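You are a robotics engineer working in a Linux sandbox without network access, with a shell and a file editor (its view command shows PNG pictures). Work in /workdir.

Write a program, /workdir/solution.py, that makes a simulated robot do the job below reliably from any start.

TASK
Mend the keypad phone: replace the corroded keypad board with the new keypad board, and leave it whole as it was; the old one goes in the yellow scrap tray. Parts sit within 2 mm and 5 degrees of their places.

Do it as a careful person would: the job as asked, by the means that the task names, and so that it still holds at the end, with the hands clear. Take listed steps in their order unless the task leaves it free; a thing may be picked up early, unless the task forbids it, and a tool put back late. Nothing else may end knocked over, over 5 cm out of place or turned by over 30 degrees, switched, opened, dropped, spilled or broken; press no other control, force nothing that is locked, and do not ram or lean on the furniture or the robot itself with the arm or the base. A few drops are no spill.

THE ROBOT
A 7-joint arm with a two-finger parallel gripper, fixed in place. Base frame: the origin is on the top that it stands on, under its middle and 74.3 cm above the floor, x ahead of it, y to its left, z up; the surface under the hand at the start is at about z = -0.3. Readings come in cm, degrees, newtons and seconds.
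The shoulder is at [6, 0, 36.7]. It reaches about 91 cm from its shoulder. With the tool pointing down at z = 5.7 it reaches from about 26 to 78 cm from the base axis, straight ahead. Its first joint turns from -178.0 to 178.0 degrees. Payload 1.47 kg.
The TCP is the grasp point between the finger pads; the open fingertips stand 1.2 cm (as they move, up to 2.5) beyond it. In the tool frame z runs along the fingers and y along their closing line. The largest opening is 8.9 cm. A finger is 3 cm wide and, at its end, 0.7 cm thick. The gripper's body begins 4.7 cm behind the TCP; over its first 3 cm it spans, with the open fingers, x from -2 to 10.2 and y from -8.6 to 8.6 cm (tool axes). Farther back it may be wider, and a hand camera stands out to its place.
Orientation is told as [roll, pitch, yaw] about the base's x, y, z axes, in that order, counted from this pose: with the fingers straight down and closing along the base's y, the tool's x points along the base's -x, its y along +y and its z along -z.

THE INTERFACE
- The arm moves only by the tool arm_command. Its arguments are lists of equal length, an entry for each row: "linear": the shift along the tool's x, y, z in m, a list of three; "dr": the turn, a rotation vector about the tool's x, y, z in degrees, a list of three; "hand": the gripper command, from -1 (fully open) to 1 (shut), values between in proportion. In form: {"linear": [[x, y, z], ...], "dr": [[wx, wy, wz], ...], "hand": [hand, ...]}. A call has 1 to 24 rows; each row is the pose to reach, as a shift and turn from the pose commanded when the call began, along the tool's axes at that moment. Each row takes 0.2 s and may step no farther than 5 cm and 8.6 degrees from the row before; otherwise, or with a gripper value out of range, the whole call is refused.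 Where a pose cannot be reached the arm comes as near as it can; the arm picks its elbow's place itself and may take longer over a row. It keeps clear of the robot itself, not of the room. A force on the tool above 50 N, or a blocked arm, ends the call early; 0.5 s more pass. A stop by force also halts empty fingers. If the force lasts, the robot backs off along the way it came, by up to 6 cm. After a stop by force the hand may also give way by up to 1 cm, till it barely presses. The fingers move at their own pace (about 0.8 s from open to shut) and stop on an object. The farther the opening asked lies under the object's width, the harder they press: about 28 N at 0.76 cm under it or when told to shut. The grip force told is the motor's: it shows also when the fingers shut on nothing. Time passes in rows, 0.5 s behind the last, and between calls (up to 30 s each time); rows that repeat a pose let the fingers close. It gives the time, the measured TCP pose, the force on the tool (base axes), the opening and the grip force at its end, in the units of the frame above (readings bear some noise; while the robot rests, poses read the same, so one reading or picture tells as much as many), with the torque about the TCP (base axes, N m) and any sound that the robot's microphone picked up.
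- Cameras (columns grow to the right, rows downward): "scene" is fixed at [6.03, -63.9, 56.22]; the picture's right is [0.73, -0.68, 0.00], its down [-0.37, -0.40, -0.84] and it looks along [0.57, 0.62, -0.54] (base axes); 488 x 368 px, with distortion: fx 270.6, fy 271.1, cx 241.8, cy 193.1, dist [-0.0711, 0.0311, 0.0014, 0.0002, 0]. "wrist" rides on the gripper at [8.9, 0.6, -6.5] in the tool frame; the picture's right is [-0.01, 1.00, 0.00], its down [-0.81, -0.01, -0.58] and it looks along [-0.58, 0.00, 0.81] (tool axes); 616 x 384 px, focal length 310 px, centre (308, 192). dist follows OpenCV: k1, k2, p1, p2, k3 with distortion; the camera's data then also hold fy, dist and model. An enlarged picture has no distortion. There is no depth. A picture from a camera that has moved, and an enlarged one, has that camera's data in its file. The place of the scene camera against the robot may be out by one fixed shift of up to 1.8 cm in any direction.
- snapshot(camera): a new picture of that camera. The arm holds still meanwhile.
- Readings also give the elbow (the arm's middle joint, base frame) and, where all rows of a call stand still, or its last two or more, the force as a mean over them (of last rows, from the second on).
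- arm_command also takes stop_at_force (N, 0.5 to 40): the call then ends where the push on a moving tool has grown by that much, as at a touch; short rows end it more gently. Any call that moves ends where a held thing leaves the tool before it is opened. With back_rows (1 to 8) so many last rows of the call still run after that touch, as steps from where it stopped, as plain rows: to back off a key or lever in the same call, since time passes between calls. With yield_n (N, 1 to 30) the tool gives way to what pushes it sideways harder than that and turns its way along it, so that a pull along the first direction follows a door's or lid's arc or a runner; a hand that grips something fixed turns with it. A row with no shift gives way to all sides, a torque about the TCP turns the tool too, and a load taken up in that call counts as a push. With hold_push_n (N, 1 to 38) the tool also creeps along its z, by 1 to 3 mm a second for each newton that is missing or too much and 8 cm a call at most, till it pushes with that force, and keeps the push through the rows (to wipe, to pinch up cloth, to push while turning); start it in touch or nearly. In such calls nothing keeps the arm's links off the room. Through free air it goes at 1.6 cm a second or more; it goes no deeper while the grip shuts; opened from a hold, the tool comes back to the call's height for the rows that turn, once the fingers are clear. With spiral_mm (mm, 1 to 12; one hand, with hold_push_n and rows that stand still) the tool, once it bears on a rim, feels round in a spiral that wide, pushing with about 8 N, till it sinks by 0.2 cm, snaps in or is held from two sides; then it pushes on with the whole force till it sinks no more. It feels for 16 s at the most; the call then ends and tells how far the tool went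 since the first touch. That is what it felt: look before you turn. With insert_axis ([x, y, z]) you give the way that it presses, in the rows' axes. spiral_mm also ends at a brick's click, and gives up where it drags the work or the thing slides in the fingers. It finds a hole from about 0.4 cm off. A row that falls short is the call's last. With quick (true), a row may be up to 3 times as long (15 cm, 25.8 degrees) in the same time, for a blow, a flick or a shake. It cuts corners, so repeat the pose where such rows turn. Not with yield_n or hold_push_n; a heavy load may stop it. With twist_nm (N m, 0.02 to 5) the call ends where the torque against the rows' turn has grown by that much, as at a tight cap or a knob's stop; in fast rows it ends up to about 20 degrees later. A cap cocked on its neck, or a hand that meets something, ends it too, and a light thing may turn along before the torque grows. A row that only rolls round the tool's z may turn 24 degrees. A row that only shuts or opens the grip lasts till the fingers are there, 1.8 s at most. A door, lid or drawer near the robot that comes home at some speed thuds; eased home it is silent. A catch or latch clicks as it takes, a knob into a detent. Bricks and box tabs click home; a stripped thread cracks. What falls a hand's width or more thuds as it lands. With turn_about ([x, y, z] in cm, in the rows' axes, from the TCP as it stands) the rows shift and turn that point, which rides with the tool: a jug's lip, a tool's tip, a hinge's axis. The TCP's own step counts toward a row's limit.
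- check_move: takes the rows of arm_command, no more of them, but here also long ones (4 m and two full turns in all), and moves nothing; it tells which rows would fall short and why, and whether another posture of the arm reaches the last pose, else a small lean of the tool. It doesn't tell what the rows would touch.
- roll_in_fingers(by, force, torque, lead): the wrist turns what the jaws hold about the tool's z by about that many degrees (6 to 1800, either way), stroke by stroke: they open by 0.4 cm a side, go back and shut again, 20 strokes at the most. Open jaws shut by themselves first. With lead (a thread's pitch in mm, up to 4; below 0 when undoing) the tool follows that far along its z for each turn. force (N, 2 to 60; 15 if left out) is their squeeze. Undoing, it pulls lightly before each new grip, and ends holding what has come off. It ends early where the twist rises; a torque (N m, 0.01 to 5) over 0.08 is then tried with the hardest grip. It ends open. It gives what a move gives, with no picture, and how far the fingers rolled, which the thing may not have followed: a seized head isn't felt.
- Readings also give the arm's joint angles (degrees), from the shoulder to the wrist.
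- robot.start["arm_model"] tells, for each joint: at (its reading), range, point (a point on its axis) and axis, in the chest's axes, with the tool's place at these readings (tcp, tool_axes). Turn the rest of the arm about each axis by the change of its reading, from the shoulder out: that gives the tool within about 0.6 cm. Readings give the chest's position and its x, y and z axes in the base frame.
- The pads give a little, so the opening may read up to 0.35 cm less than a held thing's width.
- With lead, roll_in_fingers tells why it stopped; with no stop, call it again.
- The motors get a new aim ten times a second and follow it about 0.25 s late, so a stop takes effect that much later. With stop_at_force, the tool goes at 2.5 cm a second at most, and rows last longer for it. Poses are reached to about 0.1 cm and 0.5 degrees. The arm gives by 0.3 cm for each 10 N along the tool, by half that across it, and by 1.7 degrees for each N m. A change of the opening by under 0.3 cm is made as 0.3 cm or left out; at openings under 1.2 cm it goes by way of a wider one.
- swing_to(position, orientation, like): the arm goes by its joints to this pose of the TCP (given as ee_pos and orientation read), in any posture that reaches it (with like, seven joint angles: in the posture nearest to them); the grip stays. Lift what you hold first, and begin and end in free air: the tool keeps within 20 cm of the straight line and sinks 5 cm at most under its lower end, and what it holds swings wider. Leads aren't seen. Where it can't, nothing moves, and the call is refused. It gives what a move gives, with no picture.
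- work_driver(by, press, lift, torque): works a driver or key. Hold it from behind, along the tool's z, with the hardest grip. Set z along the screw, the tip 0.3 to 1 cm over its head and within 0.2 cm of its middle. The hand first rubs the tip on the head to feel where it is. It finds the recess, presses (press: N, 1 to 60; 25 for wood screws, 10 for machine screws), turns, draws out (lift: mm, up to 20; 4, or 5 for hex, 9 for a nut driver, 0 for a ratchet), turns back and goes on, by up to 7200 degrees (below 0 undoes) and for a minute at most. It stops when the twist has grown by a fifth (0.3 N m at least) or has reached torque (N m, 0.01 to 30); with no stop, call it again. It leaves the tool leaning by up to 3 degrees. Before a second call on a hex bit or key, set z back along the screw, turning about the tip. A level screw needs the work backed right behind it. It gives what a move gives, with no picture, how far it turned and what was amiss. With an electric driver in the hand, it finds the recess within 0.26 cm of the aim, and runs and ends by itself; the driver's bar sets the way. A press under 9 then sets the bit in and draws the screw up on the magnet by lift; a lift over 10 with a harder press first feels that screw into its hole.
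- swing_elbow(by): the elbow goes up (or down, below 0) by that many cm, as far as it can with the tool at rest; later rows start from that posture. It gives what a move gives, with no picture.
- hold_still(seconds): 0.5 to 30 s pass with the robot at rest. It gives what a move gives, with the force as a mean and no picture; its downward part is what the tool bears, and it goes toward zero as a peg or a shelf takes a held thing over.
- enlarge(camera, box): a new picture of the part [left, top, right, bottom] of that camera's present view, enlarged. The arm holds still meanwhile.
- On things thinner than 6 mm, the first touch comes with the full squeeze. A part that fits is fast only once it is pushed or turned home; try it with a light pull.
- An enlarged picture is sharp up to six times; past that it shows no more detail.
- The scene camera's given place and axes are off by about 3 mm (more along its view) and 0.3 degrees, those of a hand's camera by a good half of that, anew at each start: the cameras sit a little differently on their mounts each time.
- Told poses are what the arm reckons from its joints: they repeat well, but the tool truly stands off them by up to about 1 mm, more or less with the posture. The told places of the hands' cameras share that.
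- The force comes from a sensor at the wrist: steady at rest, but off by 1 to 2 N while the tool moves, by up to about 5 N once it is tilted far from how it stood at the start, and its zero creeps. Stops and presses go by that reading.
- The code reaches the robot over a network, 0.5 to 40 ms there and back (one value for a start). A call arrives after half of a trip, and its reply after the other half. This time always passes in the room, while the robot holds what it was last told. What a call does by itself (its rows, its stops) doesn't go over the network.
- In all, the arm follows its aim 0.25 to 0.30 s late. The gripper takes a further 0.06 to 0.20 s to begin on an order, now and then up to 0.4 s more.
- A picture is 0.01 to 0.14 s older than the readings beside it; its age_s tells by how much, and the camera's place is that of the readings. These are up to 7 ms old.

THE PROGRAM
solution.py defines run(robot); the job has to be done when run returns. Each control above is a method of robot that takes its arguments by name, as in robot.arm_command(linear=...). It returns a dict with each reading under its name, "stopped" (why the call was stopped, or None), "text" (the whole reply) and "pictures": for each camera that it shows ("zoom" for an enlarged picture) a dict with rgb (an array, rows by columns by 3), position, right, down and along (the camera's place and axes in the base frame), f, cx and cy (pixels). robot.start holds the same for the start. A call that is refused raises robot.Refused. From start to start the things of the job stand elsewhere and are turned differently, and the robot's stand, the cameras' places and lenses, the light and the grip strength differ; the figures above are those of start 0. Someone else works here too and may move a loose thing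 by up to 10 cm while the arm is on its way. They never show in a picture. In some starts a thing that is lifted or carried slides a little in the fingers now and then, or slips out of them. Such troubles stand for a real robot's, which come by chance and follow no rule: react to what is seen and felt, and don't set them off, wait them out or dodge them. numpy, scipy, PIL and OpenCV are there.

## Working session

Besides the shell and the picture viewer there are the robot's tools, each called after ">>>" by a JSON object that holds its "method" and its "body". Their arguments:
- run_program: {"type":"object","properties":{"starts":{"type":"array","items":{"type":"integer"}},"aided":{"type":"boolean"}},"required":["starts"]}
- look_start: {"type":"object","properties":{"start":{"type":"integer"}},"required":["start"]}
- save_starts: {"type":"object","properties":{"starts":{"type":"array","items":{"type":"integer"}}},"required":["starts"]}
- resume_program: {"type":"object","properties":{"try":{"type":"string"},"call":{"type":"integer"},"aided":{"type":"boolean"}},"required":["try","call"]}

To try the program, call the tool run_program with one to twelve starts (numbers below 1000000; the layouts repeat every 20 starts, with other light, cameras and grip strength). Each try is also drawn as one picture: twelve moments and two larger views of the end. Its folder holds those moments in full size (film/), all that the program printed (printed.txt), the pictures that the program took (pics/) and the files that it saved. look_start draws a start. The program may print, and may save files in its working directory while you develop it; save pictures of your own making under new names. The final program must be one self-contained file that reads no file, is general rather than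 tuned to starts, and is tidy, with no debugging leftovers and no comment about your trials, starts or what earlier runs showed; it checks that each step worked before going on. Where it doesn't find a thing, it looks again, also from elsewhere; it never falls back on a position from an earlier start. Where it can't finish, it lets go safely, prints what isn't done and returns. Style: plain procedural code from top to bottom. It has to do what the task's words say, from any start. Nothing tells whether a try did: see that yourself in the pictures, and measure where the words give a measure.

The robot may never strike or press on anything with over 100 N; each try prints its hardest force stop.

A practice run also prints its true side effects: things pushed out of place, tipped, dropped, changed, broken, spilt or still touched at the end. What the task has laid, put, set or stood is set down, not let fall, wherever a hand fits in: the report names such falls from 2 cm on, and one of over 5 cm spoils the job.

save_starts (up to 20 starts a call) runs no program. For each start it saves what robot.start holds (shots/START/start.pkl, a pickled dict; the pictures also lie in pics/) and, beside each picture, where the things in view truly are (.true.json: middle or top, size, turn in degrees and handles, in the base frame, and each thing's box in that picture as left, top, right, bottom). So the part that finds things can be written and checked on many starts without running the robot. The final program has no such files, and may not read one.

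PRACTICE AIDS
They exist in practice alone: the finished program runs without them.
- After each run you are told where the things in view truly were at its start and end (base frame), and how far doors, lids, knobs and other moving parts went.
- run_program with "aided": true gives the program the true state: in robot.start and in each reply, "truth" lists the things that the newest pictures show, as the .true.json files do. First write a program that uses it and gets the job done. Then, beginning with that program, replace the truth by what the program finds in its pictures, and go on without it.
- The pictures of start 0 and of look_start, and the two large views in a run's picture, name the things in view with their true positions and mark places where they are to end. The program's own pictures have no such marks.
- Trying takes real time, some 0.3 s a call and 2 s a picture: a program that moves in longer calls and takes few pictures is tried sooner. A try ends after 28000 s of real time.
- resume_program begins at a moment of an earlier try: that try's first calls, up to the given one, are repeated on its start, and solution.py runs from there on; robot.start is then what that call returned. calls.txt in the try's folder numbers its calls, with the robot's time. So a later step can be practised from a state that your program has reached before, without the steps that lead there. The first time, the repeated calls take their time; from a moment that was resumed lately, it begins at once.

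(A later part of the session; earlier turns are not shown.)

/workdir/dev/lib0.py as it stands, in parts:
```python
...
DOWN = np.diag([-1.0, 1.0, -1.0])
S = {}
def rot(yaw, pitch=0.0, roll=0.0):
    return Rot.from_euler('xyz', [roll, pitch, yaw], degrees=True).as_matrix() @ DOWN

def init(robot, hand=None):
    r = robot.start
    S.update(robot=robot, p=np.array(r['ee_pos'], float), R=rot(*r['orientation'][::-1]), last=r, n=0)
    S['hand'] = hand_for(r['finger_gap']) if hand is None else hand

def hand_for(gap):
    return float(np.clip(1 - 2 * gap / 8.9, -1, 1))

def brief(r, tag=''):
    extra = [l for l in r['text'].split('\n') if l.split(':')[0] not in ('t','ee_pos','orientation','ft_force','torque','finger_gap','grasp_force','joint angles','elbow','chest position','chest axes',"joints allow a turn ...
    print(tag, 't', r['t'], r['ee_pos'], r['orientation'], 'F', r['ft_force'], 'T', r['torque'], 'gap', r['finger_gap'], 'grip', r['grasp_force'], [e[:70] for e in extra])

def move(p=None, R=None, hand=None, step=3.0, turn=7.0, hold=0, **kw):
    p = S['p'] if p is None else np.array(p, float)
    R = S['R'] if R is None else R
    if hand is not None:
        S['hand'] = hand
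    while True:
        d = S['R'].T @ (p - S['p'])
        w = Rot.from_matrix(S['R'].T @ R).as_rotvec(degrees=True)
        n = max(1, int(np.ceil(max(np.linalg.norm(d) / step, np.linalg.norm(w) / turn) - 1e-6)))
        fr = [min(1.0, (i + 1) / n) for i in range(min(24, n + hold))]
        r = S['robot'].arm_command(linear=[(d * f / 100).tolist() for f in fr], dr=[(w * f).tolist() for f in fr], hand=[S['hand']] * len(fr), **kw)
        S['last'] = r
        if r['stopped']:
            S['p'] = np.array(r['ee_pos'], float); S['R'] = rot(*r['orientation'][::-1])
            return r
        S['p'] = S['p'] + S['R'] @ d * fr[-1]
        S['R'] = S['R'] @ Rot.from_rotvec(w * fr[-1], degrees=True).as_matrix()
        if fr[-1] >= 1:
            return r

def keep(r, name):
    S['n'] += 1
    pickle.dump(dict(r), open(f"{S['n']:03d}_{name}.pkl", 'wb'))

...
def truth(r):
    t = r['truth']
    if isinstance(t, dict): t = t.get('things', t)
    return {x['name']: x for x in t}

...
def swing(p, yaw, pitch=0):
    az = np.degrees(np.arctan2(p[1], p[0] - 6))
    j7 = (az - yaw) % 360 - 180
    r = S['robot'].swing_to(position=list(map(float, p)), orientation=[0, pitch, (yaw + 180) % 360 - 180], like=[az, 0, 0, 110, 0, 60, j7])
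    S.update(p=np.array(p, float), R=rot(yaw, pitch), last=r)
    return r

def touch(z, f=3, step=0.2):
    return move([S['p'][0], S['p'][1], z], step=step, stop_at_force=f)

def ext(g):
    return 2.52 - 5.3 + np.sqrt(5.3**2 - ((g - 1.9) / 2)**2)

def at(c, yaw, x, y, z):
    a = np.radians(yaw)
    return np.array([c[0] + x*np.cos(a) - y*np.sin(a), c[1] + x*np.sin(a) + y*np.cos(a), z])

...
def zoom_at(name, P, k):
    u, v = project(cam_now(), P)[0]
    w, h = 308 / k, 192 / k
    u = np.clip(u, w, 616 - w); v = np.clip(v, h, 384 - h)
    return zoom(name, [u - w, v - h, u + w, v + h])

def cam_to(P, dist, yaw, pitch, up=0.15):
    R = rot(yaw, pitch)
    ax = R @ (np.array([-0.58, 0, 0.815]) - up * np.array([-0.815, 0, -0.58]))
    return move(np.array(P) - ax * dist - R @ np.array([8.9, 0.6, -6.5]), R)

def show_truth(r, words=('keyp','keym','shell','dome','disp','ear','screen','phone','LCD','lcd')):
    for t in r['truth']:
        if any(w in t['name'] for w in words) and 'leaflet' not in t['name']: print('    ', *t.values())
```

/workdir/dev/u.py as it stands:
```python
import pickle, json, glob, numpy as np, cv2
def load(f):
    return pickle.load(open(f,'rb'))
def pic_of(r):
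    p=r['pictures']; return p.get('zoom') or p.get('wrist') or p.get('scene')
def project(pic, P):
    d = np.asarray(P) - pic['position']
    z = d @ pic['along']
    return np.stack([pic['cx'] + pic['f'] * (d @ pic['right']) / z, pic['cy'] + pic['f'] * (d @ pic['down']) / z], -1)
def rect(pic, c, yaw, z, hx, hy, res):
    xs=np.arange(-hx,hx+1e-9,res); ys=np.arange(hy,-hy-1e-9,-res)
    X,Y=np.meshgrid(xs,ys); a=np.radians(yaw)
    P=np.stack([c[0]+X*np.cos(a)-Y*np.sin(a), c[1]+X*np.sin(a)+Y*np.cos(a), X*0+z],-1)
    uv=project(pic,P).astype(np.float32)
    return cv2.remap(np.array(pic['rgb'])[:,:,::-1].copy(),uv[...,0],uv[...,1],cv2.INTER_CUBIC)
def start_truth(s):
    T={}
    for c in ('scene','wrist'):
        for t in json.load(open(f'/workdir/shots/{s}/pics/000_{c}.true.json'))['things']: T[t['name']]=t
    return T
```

>>> {"method": "run_program", "body": {"starts": [4], "aided": true}}

```text
start 4: the program ran to its end; ended at 416 s after 433 calls; force stops 0; side effects: none; picture: runs/009_start4/film.png
truly, at the start (base frame, cm): new keypad board middle [68.7, 28.7, 0.9], turned -1.0 degrees; rubber keymat middle [48.3, 24.7, 2.4], turned -1.0 degrees; red front shell middle [45.6, 24.7, 2.1], turned -1.0 degrees; yellow scrap tray top [60.2, 16.4, 0.0], turned 10.0 degrees; yellow scrap tray middle [60.2, 16.4, 0.6], turned 10.0 degrees
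truly, at the end (base frame, cm): new keypad board middle [68.7, 28.7, 0.9], turned -1.0 degrees; rubber keymat middle [48.3, 24.7, 2.4], turned -1.0 degrees; red front shell middle [45.6, 24.7, 2.1], turned -1.0 degrees; yellow scrap tray middle [60.2, 16.4, 0.6], turned 10.0 degrees; spare parts mat middle [26.7, 26.1, 0.2], turned -1.0 degrees; circuit board mat middle [68.8, 32.4, 0.2], turned -1.0 degrees; keypad phone leaflet middle [48.0, 52.2, 12.0], turned -1.0 degrees; small camera module middle [7.1, 20.2, 1.1], turned -1.0 degrees; small parts mat middle [7.2, 26.4, 0.2], turned -1.0 degrees
up.2 g.5 rms [0.027 0.029 0.036] p(xy<.02) 0.27 p(z<.015) 0.33 [0.052 0.067 0.031 0.056 0.034 0.065 0.048 0.036]
up.2 g1 rms [0.039 0.029 0.035] p(xy<.02) 0.23 p(z<.015) 0.35 [0.051 0.045 0.047 0.044 0.051 0.057 0.065 0.069]
up.2 g.5 r2 rms [0.039 0.027 0.04 ] p(xy<.02) 0.25 p(z<.015) 0.25 [0.087 0.063 0.052 0.057 0.04  0.046 0.053 0.056]
up.4 g.5 rms [0.035 0.029 0.037] p(xy<.02) 0.12 p(z<.015) 0.35 [0.079 0.062 0.05  0.053 0.05  0.049 0.054 0.043]
tw1 g1 rms [0.055 0.042 0.054] p(xy<.02) 0.17 p(z<.015) 0.1 [0.093 0.072 0.085 0.106 0.08  0.075 0.065 0.082]
tw1 g.5 rms [0.038 0.036 0.049] p(xy<.02) 0.17 p(z<.015) 0.12 [0.102 0.08  0.057 0.054 0.053 0.045 0.06  0.072]
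tw.4 g1 rms [0.043 0.058 0.045] p(xy<.02) 0.02 p(z<.015) 0.17 [0.085 0.068 0.078 0.081 0.061 0.088 0.101 0.076]
none g1 rms [0.043 0.036 0.041] p(xy<.02) 0.31 p(z<.015) 0.33 [0.074 0.052 0.073 0.058 0.054 0.053 0.041 0.069]
```

```bash
cd /workdir; python3 -c "
import sys; sys.path.insert(0,'dev')
from u import *; from lib0 import rot
r=load('runs/006_start7/001_tips.pkl'); p=pic_of(r); R=rot(*r['orientation'][::-1])
o=R.T@(p['position']-r['ee_pos']); print(o)
for uv in [(126,46),(184,49),(207,68),(207,205),(200,330),(446,85),(470,72),(531,75),(413,340)]:
    d=R.T@(p['along']+p['right']*(uv[0]-p['cx'])/p['f']+p['down']*(uv[1]-p['cy'])/p['f'])
    print(uv,(o+d*(2.52-o[2])/d[2]).round(2))
"
cat >> dev/lib0.py <<'EOF'

def settle(P, txy=0.03, tz=0.015, up=0.2, tries=25):
    P = np.array(P, float)
    r = S['last']
    if np.linalg.norm(P - S['p']) > 0.15: r = move(P, step=0.5)
    for k in range(tries):
        e = P - r['ee_pos']
        if np.hypot(*e[:2]) <= txy and abs(e[2]) <= tz: break
        d = e * 0.5; dl = S['R'].T @ d / 100
        r = S['robot'].arm_command(linear=[(dl+[0,0,-up/100]).tolist(), dl.tolist()], dr=[[0,0,0]]*2, hand=[S['hand']]*2)
        S['p'] = S['p'] + d; S['last'] = r
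    print('settle', k, e.round(3))
    return r

def survey(name, c, yaw, xs, z=2.3):
    move(at(c,yaw,0,0,9), rot(yaw), hand=-1)
    for x in xs:
        P = at(c,yaw,x,0,z)
        cam_to(P, 15, yaw+90, 27); r = zoom_at(name+'_top', P, 3.3)
        cam_to(P, 15, yaw+90, -30); r = zoom_at(name+'_side', P, 3.6)
        for dy in (90,180,0):
            move(at(c,yaw,x,0,6.5), rot(yaw+dy)); r = zoom_at(name+f'_o{dy}', P, 3)
    show_truth(r)
EOF
cat > dev/m.py <<'EOF'

def run(robot):
    init(robot)
    T = truth(robot.start); c = [50.95,11.94,2.3]; yaw = -131.8
    m = T['spare parts mat']['centre']
    swing(at(c,yaw,0,0,20), yaw)
    for h,k in ((16,1.7),(8,1.2)):
        for dy in (0,90,180,-90) if h==16 else (-90,0,90,180):
            move(at(c,yaw,0,0,h), rot(yaw+dy)); zoom_at(f'shell_{h}_{dy}', c, k*(1.5 if dy%180 else 1))
    cam_to(c, 18, yaw+90, -30); zoom_at('shell_side', c, 2.2)
    move(at(c,yaw,0,0,8), rot(yaw), hand=hand_for(3.6))
    move(at(c,yaw,0,0,5.7)); brief(touch(4.5,2,.1), 'shell top')
    move(at(c,yaw,0,0,6)); move(hand=hand_for(6), hold=3); move(at(c,yaw,0,0,4), step=1); brief(touch(2,2,.1), 'cradle top')
    r = move(at(c,yaw,0,0,1.95+ext(4.9)), step=1)
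    r = move(hand=1, hold=4); brief(r,'grip')
    z = S['p'][2]
    r = move(at(c,yaw,0,0,z+2), step=0.15); brief(r,'pull')
    move(at(m,yaw,0,7.3,z+2)); move(at(m,yaw,0,7.3,z))
    r = touch(z-2); brief(r,'set')
    r = move(hand=hand_for(6), hold=3)
    move(at(m,yaw,0,7.3,z+3))
    survey('in', c, yaw, (-3,3))
    move(at(c,yaw,-2.1,0,6), hand=hand_for(2), hold=4); move(at(c,yaw,-2.1,0,5.5)); brief(touch(4,2,.1), 'display top')
    move(at(c,yaw,-2.1,0,6)); move(hand=hand_for(3.85), hold=4); settle(at(c,yaw,-2.1,0,5.3),.03,1); brief(touch(4,2,.1), 'board top')
    zoom_at('touch', at(c,yaw,-2.5,0,2.3), 3)
    move(at(c,yaw,-2.1,0,6))
    print(' '*1500)
EOF
cat dev/lib0.py dev/m.py > solution.py
```

```text
Traceback (most recent call last):
  File "<string>", line 4, in <module>
    r=load('runs/006_start7/001_tips.pkl'); p=pic_of(r); R=rot(*r['orientation'][::-1])
                                                                ~^^^^^^^^^^^^^^^
KeyError: 'orientation'
```

>>> {"method": "run_program", "body": {"starts": [7], "aided": true}}

```text
start 7: the program ran to its end; ended at 96 s after 72 calls; force stops 0; side effects: the hand isn't clear of kp old board; picture: runs/010_start7/film.png
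truly, at the start (base frame, cm): new keypad board middle [39.9, -6.3, 1.0], turned -127.0 degrees; rubber keymat middle [49.1, 9.8, 2.6], turned -132.0 degrees; red front shell middle [51.0, 11.9, 2.3], turned -132.0 degrees; yellow scrap tray top [34.5, 15.0, 0.0], turned 180.0 degrees; yellow scrap tray middle [34.5, 15.0, 0.8], turned 180.0 degrees; circuit board mat middle [42.9, -8.5, 0.2], turned -127.0 degrees; spare parts mat middle [64.4, 25.5, 0.2], turned -132.0 degrees; keypad phone leaflet middle [72.0, -6.0, 13.6], turned -131.0 degrees
truly, at the end (base frame, cm): new keypad board middle [39.9, -6.3, 1.0], turned -127.0 degrees; oblong earpiece middle [54.2, 15.6, 2.4], turned -132.0 degrees; small display middle [52.4, 13.5, 2.4], turned -132.0 degrees; white dome sheet middle [49.0, 9.7, 2.3], turned -131.0 degrees; rubber keymat middle [49.3, 9.6, 2.7], turned -126.0 degrees; red front shell middle [69.8, 20.6, 1.4], turned -121.0 degrees; corroded keypad board middle [51.0, 12.0, 2.4], turned -132.0 degrees; yellow scrap tray top [34.5, 15.0, 0.0], turned 180.0 degrees; spare parts mat middle [64.4, 25.5, 0.2], turned -132.0 degrees; yellow scrap tray middle [34.5, 15.0, 0.8], turned 180.0 degrees; circuit board mat middle [42.9, -8.5, 0.2], turned -127.0 degrees; keypad phone leaflet middle [72.0, -6.0, 13.6], turned -131.0 degrees; camera bezel middle [73.7, 36.6, 0.9], turned -132.0 degrees; copper heat plate middle [78.3, 32.2, 0.9], turned -132.0 degrees; narrow cover plate middle [81.3, 35.5, 0.9], turned -132.0 degrees; loudspeaker box middle [77.1, 40.4, 1.0], turned -132.0 degrees
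1, -0.3, 0.4] T [-0.02, 0.0, 0.0] gap 4.92 grip 27.9 ['stopped in row 5: the force on the tool changed by as much as was aske']
     new keypad board [39.9, -6.3, 1.0] [10.9, 4.2, 0.5] -127.0 0 [0.7, 1.2]
     small display [52.4, 13.5, 2.4] [4.4, 3.6, 0.4] -132.0 0 [2.2, 2.6]
     white dome sheet [49.0, 9.7, 2.3] [4.8, 4.0, 0.1] -131.0 0 [2.2, 2.3]
     rubber keymat [49.3, 9.6, 2.8] [4.8, 4.0, 0.5] -126.0 2 [2.4, 3.1]
     red front shell [69.8, 20.6, 1.4] [11.7, 4.9, 1.0] -121.0 8 [0.1, 2.6]
     corroded keypad board [51.0, 12.0, 2.4] [10.9, 4.2, 0.5] -132.0 0 [2.1, 2.6]
display top t 83.8 [52.34, 13.55, 5.1] [-0.1, 0.0, -131.8] F [-0.4, -0.2, 0.4] T [0.04, -0.04, 0.0] gap 2.05 grip 0.1 ['stopped in row 7: the force on the tool changed by as much as was aske']
settle 6 [-0.01   0.025 -0.02 ]
board top t 95.5 [52.37, 13.48, 4.65] [-0.1, 0.0, -131.8] F [-0.1, 0.0, 0.7] T [0.04, -0.02, 0.0] gap 3.83 grip 0.1 ['stopped in row 9: the force on the tool changed by as much as was aske']
```

```bash
cd /workdir; R=$(ls -d runs/* | tail -1); grep -v "^ *$" $R/printed.txt | cut -c1-170; tail -1 $R/calls.txt; cp $(ls $R/pics/*.png | tail -1) pics/m.png
```

```text
shell top t 24.4 [50.9, 11.94, 5.28] [-0.1, 0.0, -120.3] F [-0.1, -0.5, 0.8] T [0.05, 0.04, 0.0] gap 3.56 grip 0.4 ['stopped in row 7: the force on the tool changed by as
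cradle top t 30.4 [50.95, 11.92, 3.19] [0.0, 0.0, -120.3] F [0.2, -0.3, 0.5] T [0.03, 0.01, 0.0] gap 5.97 grip 0.0 ['stopped in row 10: the force on the tool changed by a
grip t 33.3 [50.95, 11.95, 4.32] [0.1, 0.1, -121.2] F [-1.0, -0.1, 2.6] T [0.04, -0.04, -0.5] gap 5.51 grip 27.2 ['mean force: [-0.68, -0.16, 1.55]']
pull t 36.7 [50.97, 11.99, 6.28] [0.0, 0.0, -120.4] F [0.1, -0.4, 0.0] T [0.07, 0.01, -0.01] gap 4.92 grip 27.5 ['heard: pop']
set t 40.8 [69.91, 20.59, 3.79] [0.0, -0.1, -120.4] F [0.1, -0.3, 0.4] T [-0.02, 0.0, 0.0] gap 4.92 grip 27.9 ['stopped in row 5: the force on the tool changed by as much
     new keypad board [39.9, -6.3, 1.0] [10.9, 4.2, 0.5] -127.0 0 [0.7, 1.2]
     small display [52.4, 13.5, 2.4] [4.4, 3.6, 0.4] -132.0 0 [2.2, 2.6]
     white dome sheet [49.0, 9.7, 2.3] [4.8, 4.0, 0.1] -131.0 0 [2.2, 2.3]
     rubber keymat [49.3, 9.6, 2.8] [4.8, 4.0, 0.5] -126.0 2 [2.4, 3.1]
     red front shell [69.8, 20.6, 1.4] [11.7, 4.9, 1.0] -121.0 8 [0.1, 2.6]
     corroded keypad board [51.0, 12.0, 2.4] [10.9, 4.2, 0.5] -132.0 0 [2.1, 2.6]
display top t 83.8 [52.34, 13.55, 5.1] [-0.1, 0.0, -131.8] F [-0.4, -0.2, 0.4] T [0.04, -0.04, 0.0] gap 2.05 grip 0.1 ['stopped in row 7: the force on the tool changed by
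settle 6 [-0.01   0.025 -0.02 ]
board top t 95.5 [52.37, 13.48, 4.65] [-0.1, 0.0, -131.8] F [-0.1, 0.0, 0.7] T [0.04, -0.02, 0.0] gap 3.83 grip 0.1 ['stopped in row 9: the force on the tool changed by a
72 96.2 s arm_command
```

View /workdir/pics/m.png

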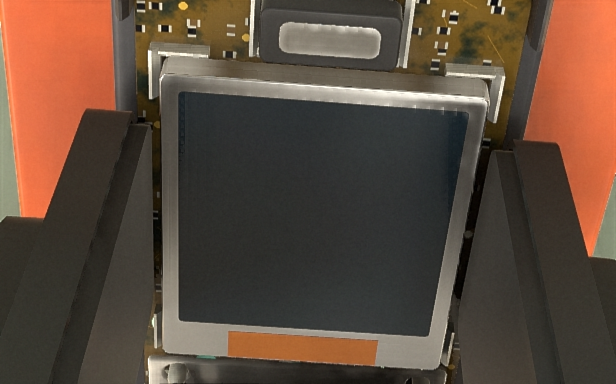

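```bash
cd /workdir; python3 - <<'EOF'
s=open('dev/lib0.py').read()
a=s.index('def move'); b=s.index('def keep')
s=s[:a]+'''def wrist_turn(p, yaw):
    return (np.degrees(np.arctan2(p[1], p[0] - 6)) - yaw) % 360 - 180

def move(p=None, R=None, hand=None, step=3.0, turn=7.0, hold=0, **kw):
    r = S['last']; p0 = np.array(r['ee_pos']); e0 = np.array(r['orientation'][::-1])
    p1 = p0 if p is None else np.array(p, float)
    if R is not None: S['R'] = R
    e1 = e0 if p is None else Rot.from_matrix(S['R'] @ DOWN).as_euler('xyz', degrees=True)[::-1]
    az = lambda p: np.degrees(np.arctan2(p[1], p[0] - 6))
    de = e1 - e0
    de[0] = az(p1) - wrist_turn(p1, e1[0]) - az(p0) + wrist_turn(p0, e0[0])
    de[abs(de) < 0.12] = 0
    if hand is not None:
        S['hand'] = hand
    n = max(1, int(np.ceil(max(np.linalg.norm(p1 - p0) / step, np.linalg.norm(de) / turn) - 1e-6)))
    fr = np.minimum(1, np.arange(n + hold + 1) / n)
    for i in range(0, n + hold, 24):
        Ra = rot(*(e0 + de * fr[i])); fs = fr[i + 1:i + 25]
        r = S['robot'].arm_command(linear=[(Ra.T @ (p1 - p0) * (f - fr[i]) / 100).tolist() for f in fs],
                dr=[Rot.from_matrix(Ra.T @ rot(*(e0 + de * f))).as_rotvec(degrees=True).tolist() for f in fs], hand=[S['hand']] * len(fs), **kw)
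        S['last'] = r
        if 'out of reach' in r['text']: print('SHORT', p1, e1, r['joint angles'])
        if r['stopped']: break
    S['p'] = np.array(r['ee_pos'])
    return r

'''+s[b:]
s=s.replace("pickle.dump(dict(r), open","pickle.dump({**S['last'], **r}, open")
open('dev/lib0.py','w').write(s)
EOF
cat > dev/m.py <<'EOF'

def shift(name, P, yaw, w, op, ztip, Q, zrest, squeeze=0.2):
    move([*P[:2], 7], rot(yaw), hand=hand_for(op), hold=3)
    settle([*P[:2], ztip+ext(w)+0.7], .025, 1)
    settle([*P[:2], ztip+ext(w)], .04, .015)
    zoom_at(name+'_pre', P, 2.7)
    brief(move(hand=hand_for(w-squeeze), hold=3), name+' grip')
    zoom_at(name+'_grip', P, 2.7)
    brief(move(S['p']+[0,0,.4], step=.1), 'lift')
    brief(move(S['p']+[0,0,1.2], step=.2), 'lift')
    r = zoom_at(name+'_held', S['p']-[0,0,2.4], 2.7); show_truth(r, (name,))
    move([*Q[:2], S['p'][2]]); move([*Q[:2], zrest+ext(w)+.7])
    r = zoom_at(name+'_over', S['p']-[0,0,2.4], 2.7)
    brief(touch(zrest+ext(w)-.5, 2, .1), 'set')
    brief(move(hand=hand_for(op+.2), hold=3), 'open')
    move(S['p']+[0,0,3], step=.5)
    r = zoom_at(name+'_parked', [*Q[:2], zrest], 2.7); show_truth(r, (name,))
    move(S['p']+[0,0,2])

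def run(robot):
    init(robot)
    T = truth(robot.start); c = [50.95,11.94,2.3]; yaw = -131.8
    m = T['spare parts mat']['centre']
    swing(at(c,yaw,0,0,20), yaw)
    for h,k in ((16,1.7),(8,1.2)):
        for dy in (90,0,-90,180) if h==16 else (180,-90,0,90):
            move(at(c,yaw,0,0,h), rot(yaw+dy)); zoom_at(f'shell_{h}_{dy}', c, k*(1.5 if dy%180 else 1))
    cam_to(c, 18, yaw+90, -30); zoom_at('shell_side', c, 2.2)
    move(at(c,yaw,0,0,8), rot(yaw), hand=hand_for(6))
    r = move(at(c,yaw,0,0,1.95+ext(4.9)), step=1)
    r = move(hand=1, hold=4); brief(r,'grip')
    z = S['p'][2]
    r = move(at(c,yaw,0,0,z+2), step=0.15); brief(r,'pull')
    move(at(m,yaw,0,7.3,z+2)); move(at(m,yaw,0,7.3,z))
    r = touch(z-2); brief(r,'set')
    r = move(hand=hand_for(6), hold=3)
    move(at(m,yaw,0,7.3,z+3))
    survey('in', c, yaw, (-3,3))
    shift('keymat', at(c,yaw,2.85,0,2.6), yaw, 3.97, 4.7, 2.38, at(m,yaw,3.5,-.6,0), .8)
    survey('dome', c, yaw, (3,))
    shift('dome', at(c,yaw,2.85,0,2.3), yaw, 3.97, 4.7, 2.24, at(m,yaw,-3.5,-.6,0), .8)
    shift('display', at(c,yaw,-2.1,0,2.5), yaw, 3.55, 4.4, 2.3, at(m,yaw,-2.5,-8.3,0), .8)
    survey('ear', c, yaw, (-3,))
    print(' '*1500)
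EOF
cat dev/lib0.py dev/m.py > solution.py
```

```text
(no output)
```

>>> {"method": "run_program", "body": {"starts": [7], "aided": true}}

```text
start 7: the program ran to its end; ended at 228 s after 159 calls; force stops 0; side effects: none; picture: runs/011_start7/film.png
truly, at the start (base frame, cm): new keypad board middle [39.9, -6.3, 1.0], turned -127.0 degrees; rubber keymat middle [49.1, 9.8, 2.6], turned -132.0 degrees; red front shell middle [51.0, 11.9, 2.3], turned -132.0 degrees; yellow scrap tray top [34.5, 15.0, 0.0], turned 180.0 degrees; yellow scrap tray middle [34.5, 15.0, 0.8], turned 180.0 degrees; circuit board mat middle [42.9, -8.5, 0.2], turned -127.0 degrees; spare parts mat middle [64.4, 25.5, 0.2], turned -132.0 degrees; keypad phone leaflet middle [72.0, -6.0, 13.6], turned -131.0 degrees
truly, at the end (base frame, cm): new keypad board middle [39.9, -6.3, 1.0], turned -127.0 degrees; small display middle [69.7, 32.3, 0.5], turned -131.0 degrees; rubber keymat middle [66.5, 28.7, 1.6], turned -132.0 degrees; red front shell middle [69.8, 20.6, 1.3], turned -132.0 degrees; corroded keypad board middle [68.3, 30.8, 0.8], turned -131.0 degrees; yellow scrap tray top [34.5, 15.0, 0.0], turned 180.0 degrees; spare parts mat middle [64.4, 25.5, 0.2], turned -132.0 degrees; yellow scrap tray middle [34.5, 15.0, 0.8], turned 180.0 degrees; circuit board mat middle [42.9, -8.5, 0.2], turned -127.0 degrees; keypad phone leaflet middle [72.0, -6.0, 13.6], turned -131.0 degrees; camera bezel middle [73.7, 36.6, 0.9], turned -132.0 degrees; copper heat plate middle [78.3, 32.2, 0.9], turned -132.0 degrees; narrow cover plate middle [81.3, 35.5, 0.9], turned -132.0 degrees; loudspeaker box middle [77.1, 40.4, 1.0], turned -132.0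 degrees; small parts mat middle [77.3, 40.0, 0.2], turned -132.0 degrees; link ribbon middle [86.0, 32.3, 1.0], turned -132.0 degrees
1 [-0.01  -0.015  0.005]
settle 13 [ 0.01  -0.005 -0.015]
display grip t 189.2 [52.34, 13.51, 4.77] [0.1, 0.1, -131.8] F [-0.1, 0.0, 0.2] T [0.0, -0.01, 0.0] gap 3.37 grip 0.1 ['mean force: [-0.08, -0.09, 0.22]']
lift t 190.6 [52.32, 13.5, 5.14] [0.1, 0.1, -131.8] F [0.0, -0.3, 0.3] T [0.04, 0.0, 0.0] gap 3.37 grip 0.0 []
lift t 192.3 [52.37, 13.47, 6.31] [0.1, 0.1, -131.9] F [0.0, 0.0, 0.4] T [-0.01, 0.0, 0.0] gap 3.37 grip 0.1 []
set t 198.5 [59.99, 32.9, 2.72] [0.1, 0.1, -131.8] F [-0.1, 0.0, 0.3] T [-0.01, -0.02, 0.01] gap 3.37 grip 0.1 []
open t 200.1 [60.0, 32.9, 2.72] [0.1, 0.1, -131.8] F [-0.2, -0.2, 0.1] T [0.02, -0.02, 0.0] gap 4.55 grip 0.1 ['mean force: [-0.2, -0.05, 0.15]']
     new keypad board [39.9, -6.3, 1.0] [10.9, 4.2, 0.5] -127.0 0 [0.7, 1.2]
     rubber keymat [66.5, 28.7, 1.6] [4.8, 4.0, 0.5] -132.0 10 [0.9, 2.2]
     red front shell [69.8, 20.6, 1.3] [11.7, 4.9, 1.0] -132.0 0 [0.8, 1.8]
     earpiece speaker [70.7, 49.4, 1.0] [0.6, 1.4, 0.3] -132.0 0 [0.8, 1.1]
```

```bash
cd /workdir; R=$(ls -d runs/* | tail -1); grep -v "^ *$" $R/printed.txt | cut -c1-150; tail -1 $R/calls.txt; cat > dev/pm.py <<'EOF'
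import sys,cv2,numpy as np,glob
from u import *
R,cols,sc=sys.argv[1],int(sys.argv[2]),float(sys.argv[3])
fs=[f for p in sys.argv[4:] for f in sorted(glob.glob(f'/workdir/runs/{R}*/*{p}.pkl'))]
w,h=int(616*sc),int(384*sc)
M=np.zeros(((len(fs)+cols-1)//cols*h,cols*w,3),np.uint8)
for k,f in enumerate(fs):
    i=cv2.resize(np.array(pic_of(load(f))['rgb'])[:,:,::-1],(w,h),interpolation=cv2.INTER_CUBIC if sc>1 else cv2.INTER_AREA)
    cv2.putText(i,f.split('/')[-1][:-4],(3,14),0,0.5,(255,0,255),1)
    M[k//cols*h:k//cols*h+h,k%cols*w:k%cols*w+w]=i
cv2.imwrite('/workdir/pics/m.png',M)
EOF
python3 dev/pm.py 011 3 1 keymat_held dome_top dome_side dome_grip dome_held dome_parked display_held ear_top ear_side
```

```text
grip t 34.7 [50.98, 12.0, 4.35] [0.0, 0.2, -131.9] F [-1.3, 0.2, 2.8] T [0.02, -0.01, 0.0] gap 4.92 grip 27.6 ['mean force: [-1.02, 0.38, 2.16]']
pull t 38.0 [50.98, 11.88, 6.29] [0.4, -0.1, -131.9] F [-0.1, -0.3, -0.2] T [0.05, -0.02, -0.01] gap 4.92 grip 28.0 ['heard: pop']
set t 42.8 [69.9, 20.66, 3.41] [-0.1, 0.1, -131.8] F [-0.3, -0.3, 0.6] T [0.04, -0.04, 0.0] gap 4.92 grip 27.9 ['stopped in row 7: the force on the to
     new keypad board [39.9, -6.3, 1.0] [10.9, 4.2, 0.5] -127.0 0 [0.7, 1.2]
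     small display [52.4, 13.5, 2.4] [4.4, 3.6, 0.4] -132.0 0 [2.2, 2.6]
     white dome sheet [49.1, 9.8, 2.3] [4.8, 4.0, 0.1] -132.0 0 [2.2, 2.3]
     rubber keymat [49.1, 9.8, 2.6] [4.8, 4.0, 0.5] -132.0 0 [2.3, 2.9]
     red front shell [69.8, 20.6, 1.3] [11.7, 4.9, 1.0] -132.0 0 [0.8, 1.8]
     corroded keypad board [51.0, 11.9, 2.4] [10.9, 4.2, 0.5] -132.0 0 [2.1, 2.6]
settle 10 [-0.02   0.005  0.048]
settle 0 [-0.01   0.035  0.008]
keymat grip t 107.9 [49.08, 9.79, 4.91] [0.2, -0.2, -131.8] F [-1.1, 0.1, 3.2] T [0.02, -0.05, 0.0] gap 3.73 grip 0.1 ['mean force: [-0.95, -0.03, 2.4
lift t 109.3 [48.99, 9.8, 5.18] [-0.2, 0.1, -131.8] F [-0.7, -0.4, 0.3] T [0.06, -0.08, 0.0] gap 3.73 grip 0.1 []
lift t 111.0 [49.06, 9.78, 6.42] [-0.2, 0.1, -131.8] F [-0.3, -0.2, 0.3] T [0.03, -0.05, 0.0] gap 3.73 grip 0.1 []
     rubber keymat [49.2, 9.8, 2.6] [4.8, 4.0, 0.5] -131.0 0 [2.3, 2.9]
set t 116.8 [61.64, 23.32, 2.8] [-0.2, 0.0, -131.8] F [-0.1, 0.0, 0.4] T [0.0, -0.02, 0.01] gap 3.73 grip 0.2 []
open t 118.4 [61.64, 23.32, 2.8] [-0.2, 0.0, -131.8] F [0.1, 0.2, 0.3] T [-0.02, 0.01, 0.01] gap 4.92 grip 0.0 ['mean force: [-0.22, 0.05, 0.31]']
     rubber keymat [49.2, 9.8, 2.6] [4.8, 4.0, 0.5] -131.0 0 [2.3, 2.9]
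     new keypad board [39.9, -6.3, 1.0] [10.9, 4.2, 0.5] -127.0 0 [0.7, 1.2]
     small display [52.4, 13.5, 2.4] [4.4, 3.6, 0.4] -132.0 0 [2.2, 2.6]
     white dome sheet [49.1, 9.7, 2.3] [4.8, 4.0, 0.1] -131.0 0 [2.2, 2.3]
     rubber keymat [49.2, 9.8, 2.6] [4.8, 4.0, 0.5] -131.0 0 [2.3, 2.9]
     red front shell [69.8, 20.6, 1.3] [11.7, 4.9, 1.0] -132.0 0 [0.8, 1.8]
     corroded keypad board [51.0, 11.9, 2.4] [10.9, 4.2, 0.5] -132.0 0 [2.1, 2.6]
settle 2 [-0.01   0.005 -0.062]
settle 3 [-0.01   0.005 -0.002]
dome grip t 156.4 [49.06, 9.81, 4.67] [0.1, 0.1, -131.8] F [0.1, 0.0, 0.8] T [-0.01, 0.02, 0.0] gap 3.89 grip 4.3 ['mean force: [-0.01, 0.05, 0.64]']
lift t 157.8 [49.11, 9.83, 5.07] [0.1, 0.1, -131.8] F [0.2, 0.0, -0.1] T [-0.01, 0.04, 0.01] gap 3.89 grip 4.1 []
lift t 159.5 [49.09, 9.81, 6.26] [0.1, 0.1, -131.8] F [0.1, -0.1, 0.0] T [0.0, 0.01, -0.01] gap 3.89 grip 3.9 []
     white dome sheet [49.1, 9.8, 3.9] [4.8, 4.0, 0.1] -132.0 0 [3.8, 3.9]
set t 165.0 [66.33, 28.62, 3.38] [0.1, 0.1, -131.8] F [0.0, -0.3, 0.6] T [0.04, 0.01, 0.0] gap 3.89 grip 8.4 ['stopped in row 8: the force on the tool
open t 166.7 [66.33, 28.62, 3.38] [0.1, 0.1, -131.8] F [0.2, -0.1, 0.4] T [0.02, 0.02, 0.0] gap 4.88 grip 0.0 ['mean force: [0.03, -0.15, 0.4]']
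     white dome sheet [66.4, 28.7, 1.3] [4.8, 4.0, 0.1] -131.0 10 [0.8, 1.7]
settle 1 [-0.01  -0.015  0.005]
settle 13 [ 0.01  -0.005 -0.015]
display grip t 189.2 [52.34, 13.51, 4.77] [0.1, 0.1, -131.8] F [-0.1, 0.0, 0.2] T [0.0, -0.01, 0.0] gap 3.37 grip 0.1 ['mean force: [-0.08, -0.09, 0.2
lift t 190.6 [52.32, 13.5, 5.14] [0.1, 0.1, -131.8] F [0.0, -0.3, 0.3] T [0.04, 0.0, 0.0] gap 3.37 grip 0.0 []
lift t 192.3 [52.37, 13.47, 6.31] [0.1, 0.1, -131.9] F [0.0, 0.0, 0.4] T [-0.01, 0.0, 0.0] gap 3.37 grip 0.1 []
set t 198.5 [59.99, 32.9, 2.72] [0.1, 0.1, -131.8] F [-0.1, 0.0, 0.3] T [-0.01, -0.02, 0.01] gap 3.37 grip 0.1 []
open t 200.1 [60.0, 32.9, 2.72] [0.1, 0.1, -131.8] F [-0.2, -0.2, 0.1] T [0.02, -0.02, 0.0] gap 4.55 grip 0.1 ['mean force: [-0.2, -0.05, 0.15]']
     new keypad board [39.9, -6.3, 1.0] [10.9, 4.2, 0.5] -127.0 0 [0.7, 1.2]
     rubber keymat [66.5, 28.7, 1.6] [4.8, 4.0, 0.5] -132.0 10 [0.9, 2.2]
     red front shell [69.8, 20.6, 1.3] [11.7, 4.9, 1.0] -132.0 0 [0.8, 1.8]
     earpiece speaker [70.7, 49.4, 1.0] [0.6, 1.4, 0.3] -132.0 0 [0.8, 1.1]
159 227.6 s enlarge
```

View /workdir/pics/m.png

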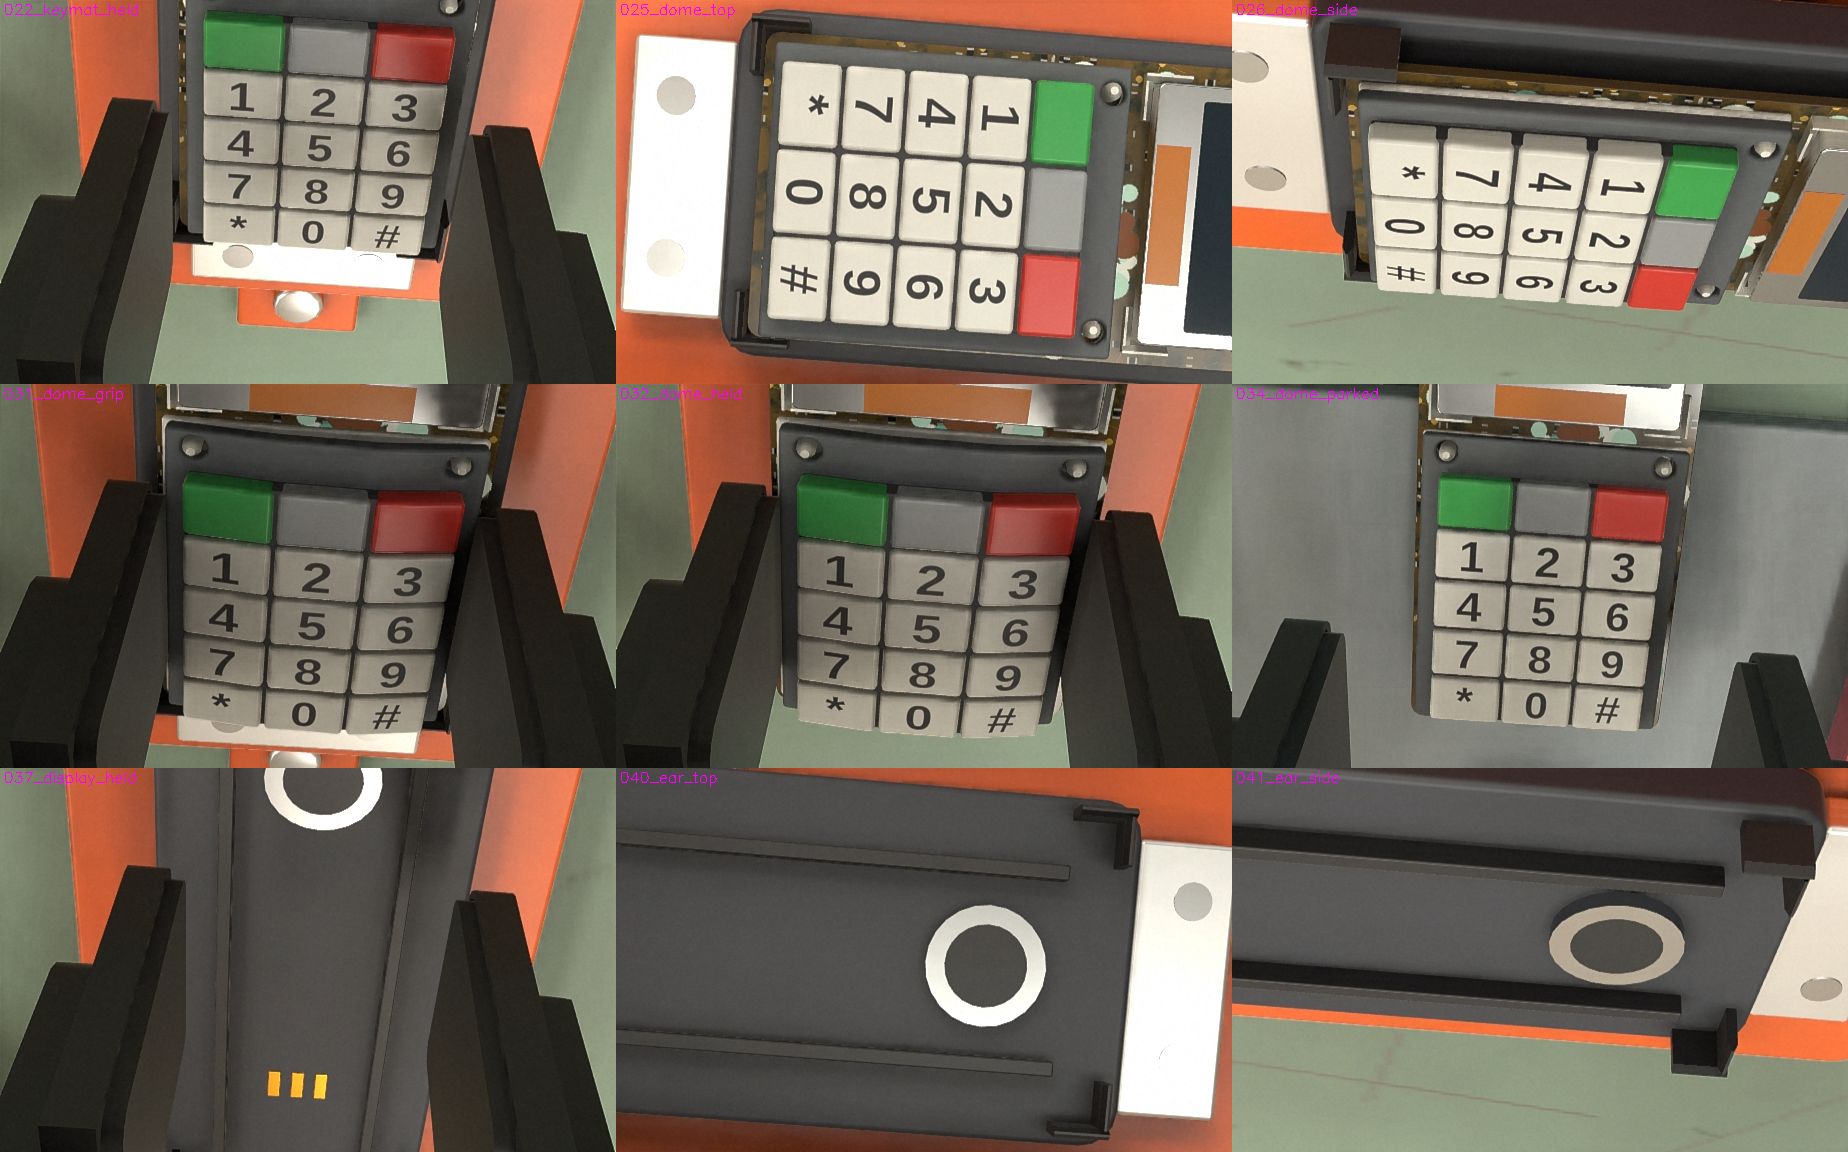

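```bash
cd /workdir; python3 -c "
import sys; sys.path.insert(0,'dev')
from u import *; from lib0 import rot
ims=[]
for n in ['020_keymat_pre','021_keymat_grip','030_dome_pre','032_dome_held']:
    r=load(f'runs/011_start7/{n}.pkl'); p=pic_of(r); im=np.array(p['rgb'])[:,:,::-1]
    im=(255*(im/255.)**0.6).astype(np.uint8)
    ims.append(cv2.resize(im[30:190,40:600],None,fx=2.5,fy=2.5,interpolation=cv2.INTER_CUBIC))
cv2.imwrite('pics/m.png',np.vstack(ims))
r=load('runs/011_start7/032_dome_held.pkl')
for t in r['truth']: print(*t.values())
"
```

```text
new keypad board [39.9, -6.3, 1.0] [10.9, 4.2, 0.5] -127.0 0 [0.7, 1.2]
small display [52.4, 13.5, 4.0] [4.4, 3.6, 0.4] -132.0 0 [3.8, 4.2]
white dome sheet [49.1, 9.8, 3.9] [4.8, 4.0, 0.1] -132.0 0 [3.8, 3.9]
rubber keymat [49.2, 9.8, 4.3] [4.8, 4.0, 0.5] -132.0 1 [3.9, 4.6]
red front shell [69.8, 20.6, 1.3] [11.7, 4.9, 1.0] -132.0 0 [0.8, 1.8]
corroded keypad board [51.1, 12.0, 3.9] [10.9, 4.2, 0.5] -132.0 0 [3.7, 4.2]
yellow scrap tray [34.5, 15.0, 0.0] [13.4, 7.6] 180.0
yellow scrap tray [34.5, 15.0, 0.8] [14.6, 8.9, 2.3] 180.0 0 [-0.4, 1.9]
circuit board mat [42.9, -8.5, 0.2] [14.3, 14.8, 1.1] -127.0 0 [-0.4, 0.7]
spare parts mat [64.4, 25.5, 0.2] [12.6, 23.2, 1.2] -132.0 0 [-0.4, 0.8]
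keypad phone leaflet [72.0, -6.0, 13.6] [44.3, 20.3, 28.0] -131.0 0 [-0.4, 27.6]
camera bezel [73.7, 36.6, 0.9] [2.8, 1.3, 0.2] -132.0 0 [0.8, 1.0]
copper heat plate [78.3, 32.2, 0.9] [1.8, 2.1, 0.1] -132.0 0 [0.8, 0.9]
vibration motor [67.3, 45.5, 1.0] [1.0, 1.0, 0.3] -132.0 0 [0.8, 1.1]
narrow cover plate [81.3, 35.5, 0.9] [1.2, 3.8, 0.1] -132.0 0 [0.8, 0.9]
loudspeaker box [77.1, 40.4, 1.0] [2.0, 1.3, 0.4] -132.0 0 [0.8, 1.2]
```

View /workdir/pics/m.png

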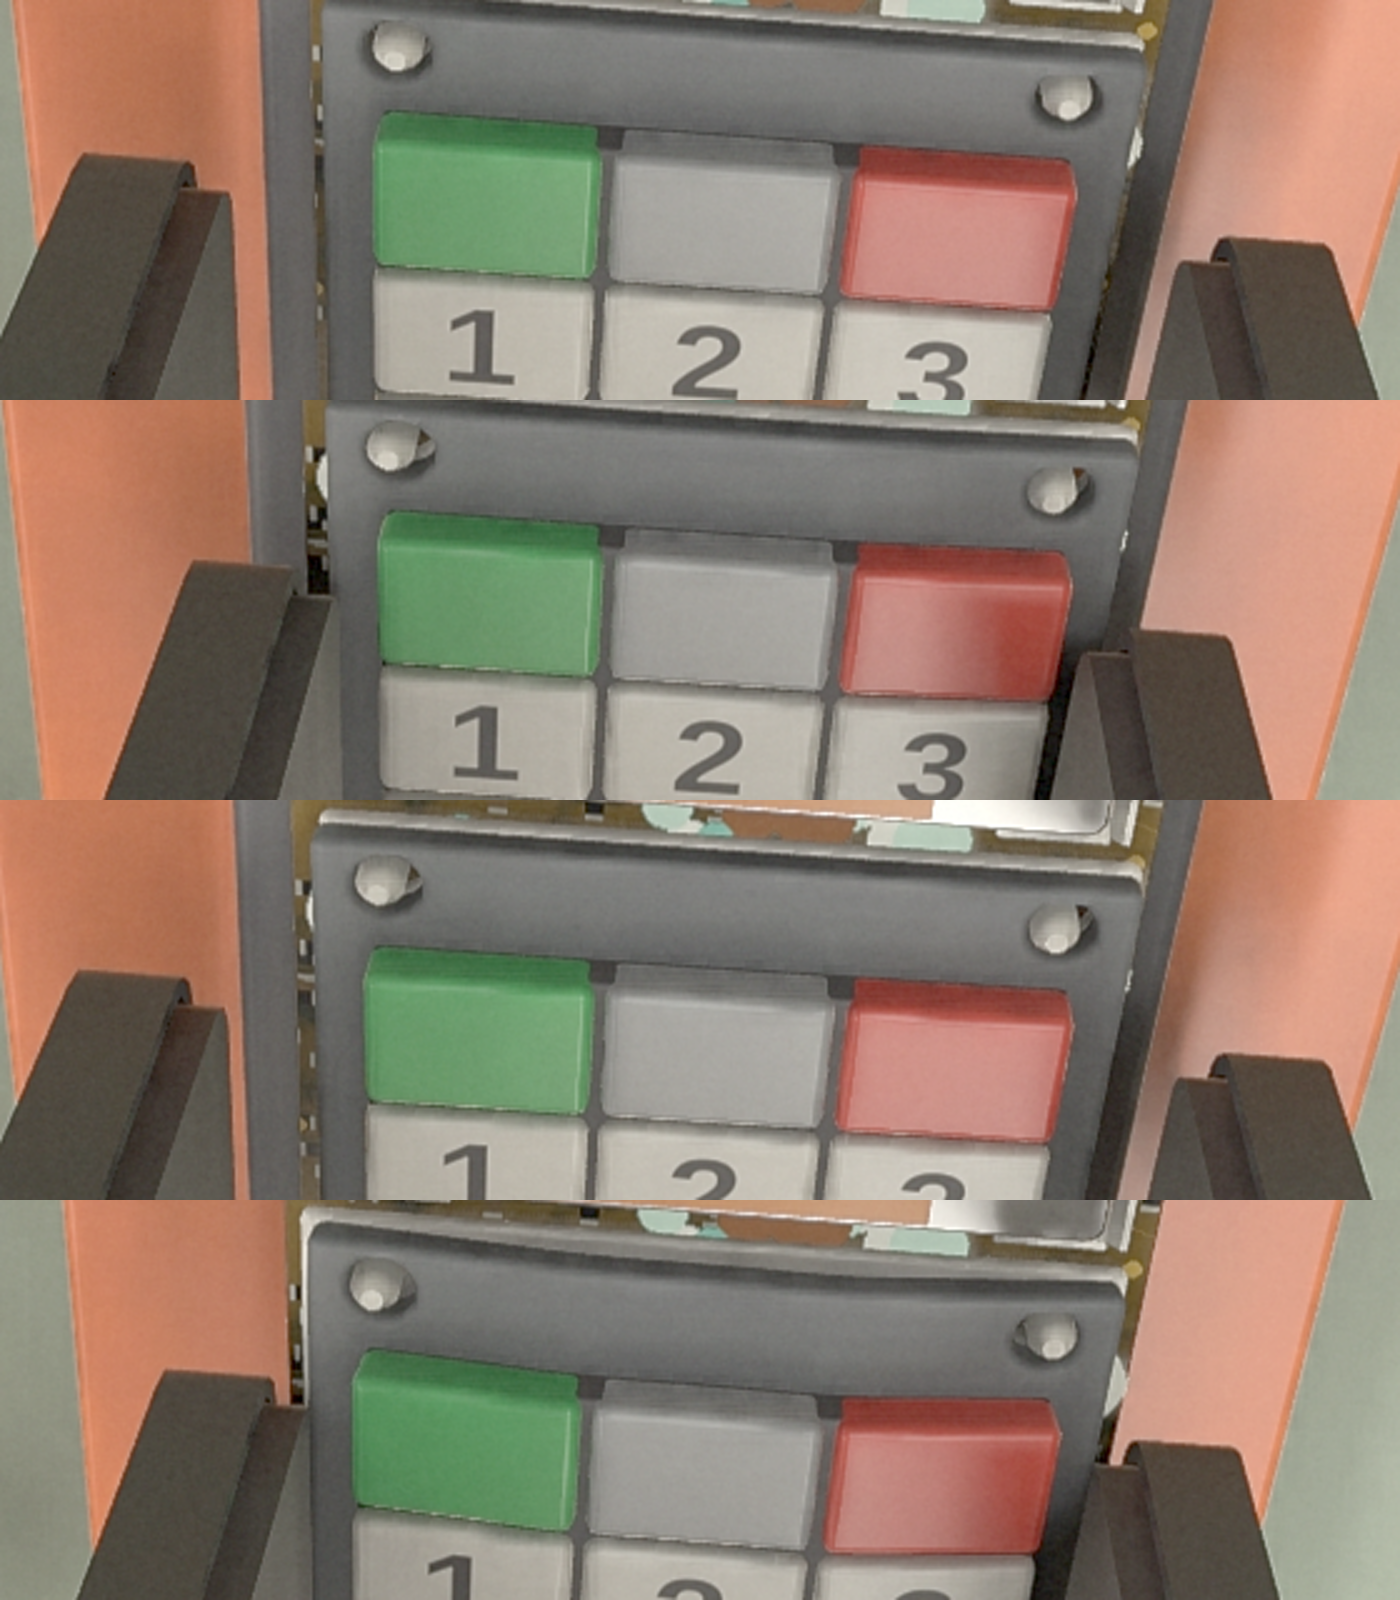

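```bash
cd /workdir; grep -n "" runs/011_start7/calls.txt | sed -n '50,62p'; sed -n '/^def shift/,/^def run/p' dev/m.py | head -n -1 >> dev/lib0.py; cat > dev/m.py <<'EOF'

def run(robot):
    init(robot)
    c = [50.95,11.94,2.3]; yaw = -131.8
    swing(at(c,yaw,0,0,20), yaw)
    move(at(c,yaw,0,0,7), hand=hand_for(6.5))
    a = np.radians(yaw); ey = np.array([-np.sin(a), np.cos(a), 0]); ex = np.array([np.cos(a), np.sin(a), 0])
    for sg in (1,-1):
        o = []
        for y in np.arange(0.68,1.16,.04):
            move(at(c,yaw,0,y*sg,5.2)); r = touch(4.5, 2, .1)
            o.append((round(float((S['p']-c)@ey),2), round(float(S['p'][2]-ext(r['finger_gap'])),2)))
            move(S['p']+[0,0,.6])
        print(r['finger_gap'], sorted(o))
    move(at(c,yaw,-6,0,7), hand=hand_for(1), hold=4)
    o = []
    for x in np.arange(6.5,7.3,.06):
        move(at(c,yaw,-x,0,5.7)); r = touch(4.5, 2, .1)
        o.append((round(float((S['p']-c)@ex),2), round(float(S['p'][2]-ext(r['finger_gap'])),2)))
        move([*S['p'][:2],5.7])
    print(sorted(o))
EOF
cat dev/lib0.py dev/m.py > solution.py
```

```text
50:50 86.5 s enlarge
51:51 91.8 s arm_command
52:52 92.8 s arm_command
53:53 92.8 s enlarge
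54:54 94.2 s arm_command
55:55 95.5 s arm_command
56:56 96.5 s arm_command
57:57 97.5 s arm_command
58:58 98.4 s arm_command
59:59 99.4 s arm_command
60:60 100.3 s arm_command
61:61 101.3 s arm_command
62:62 102.3 s arm_command
```

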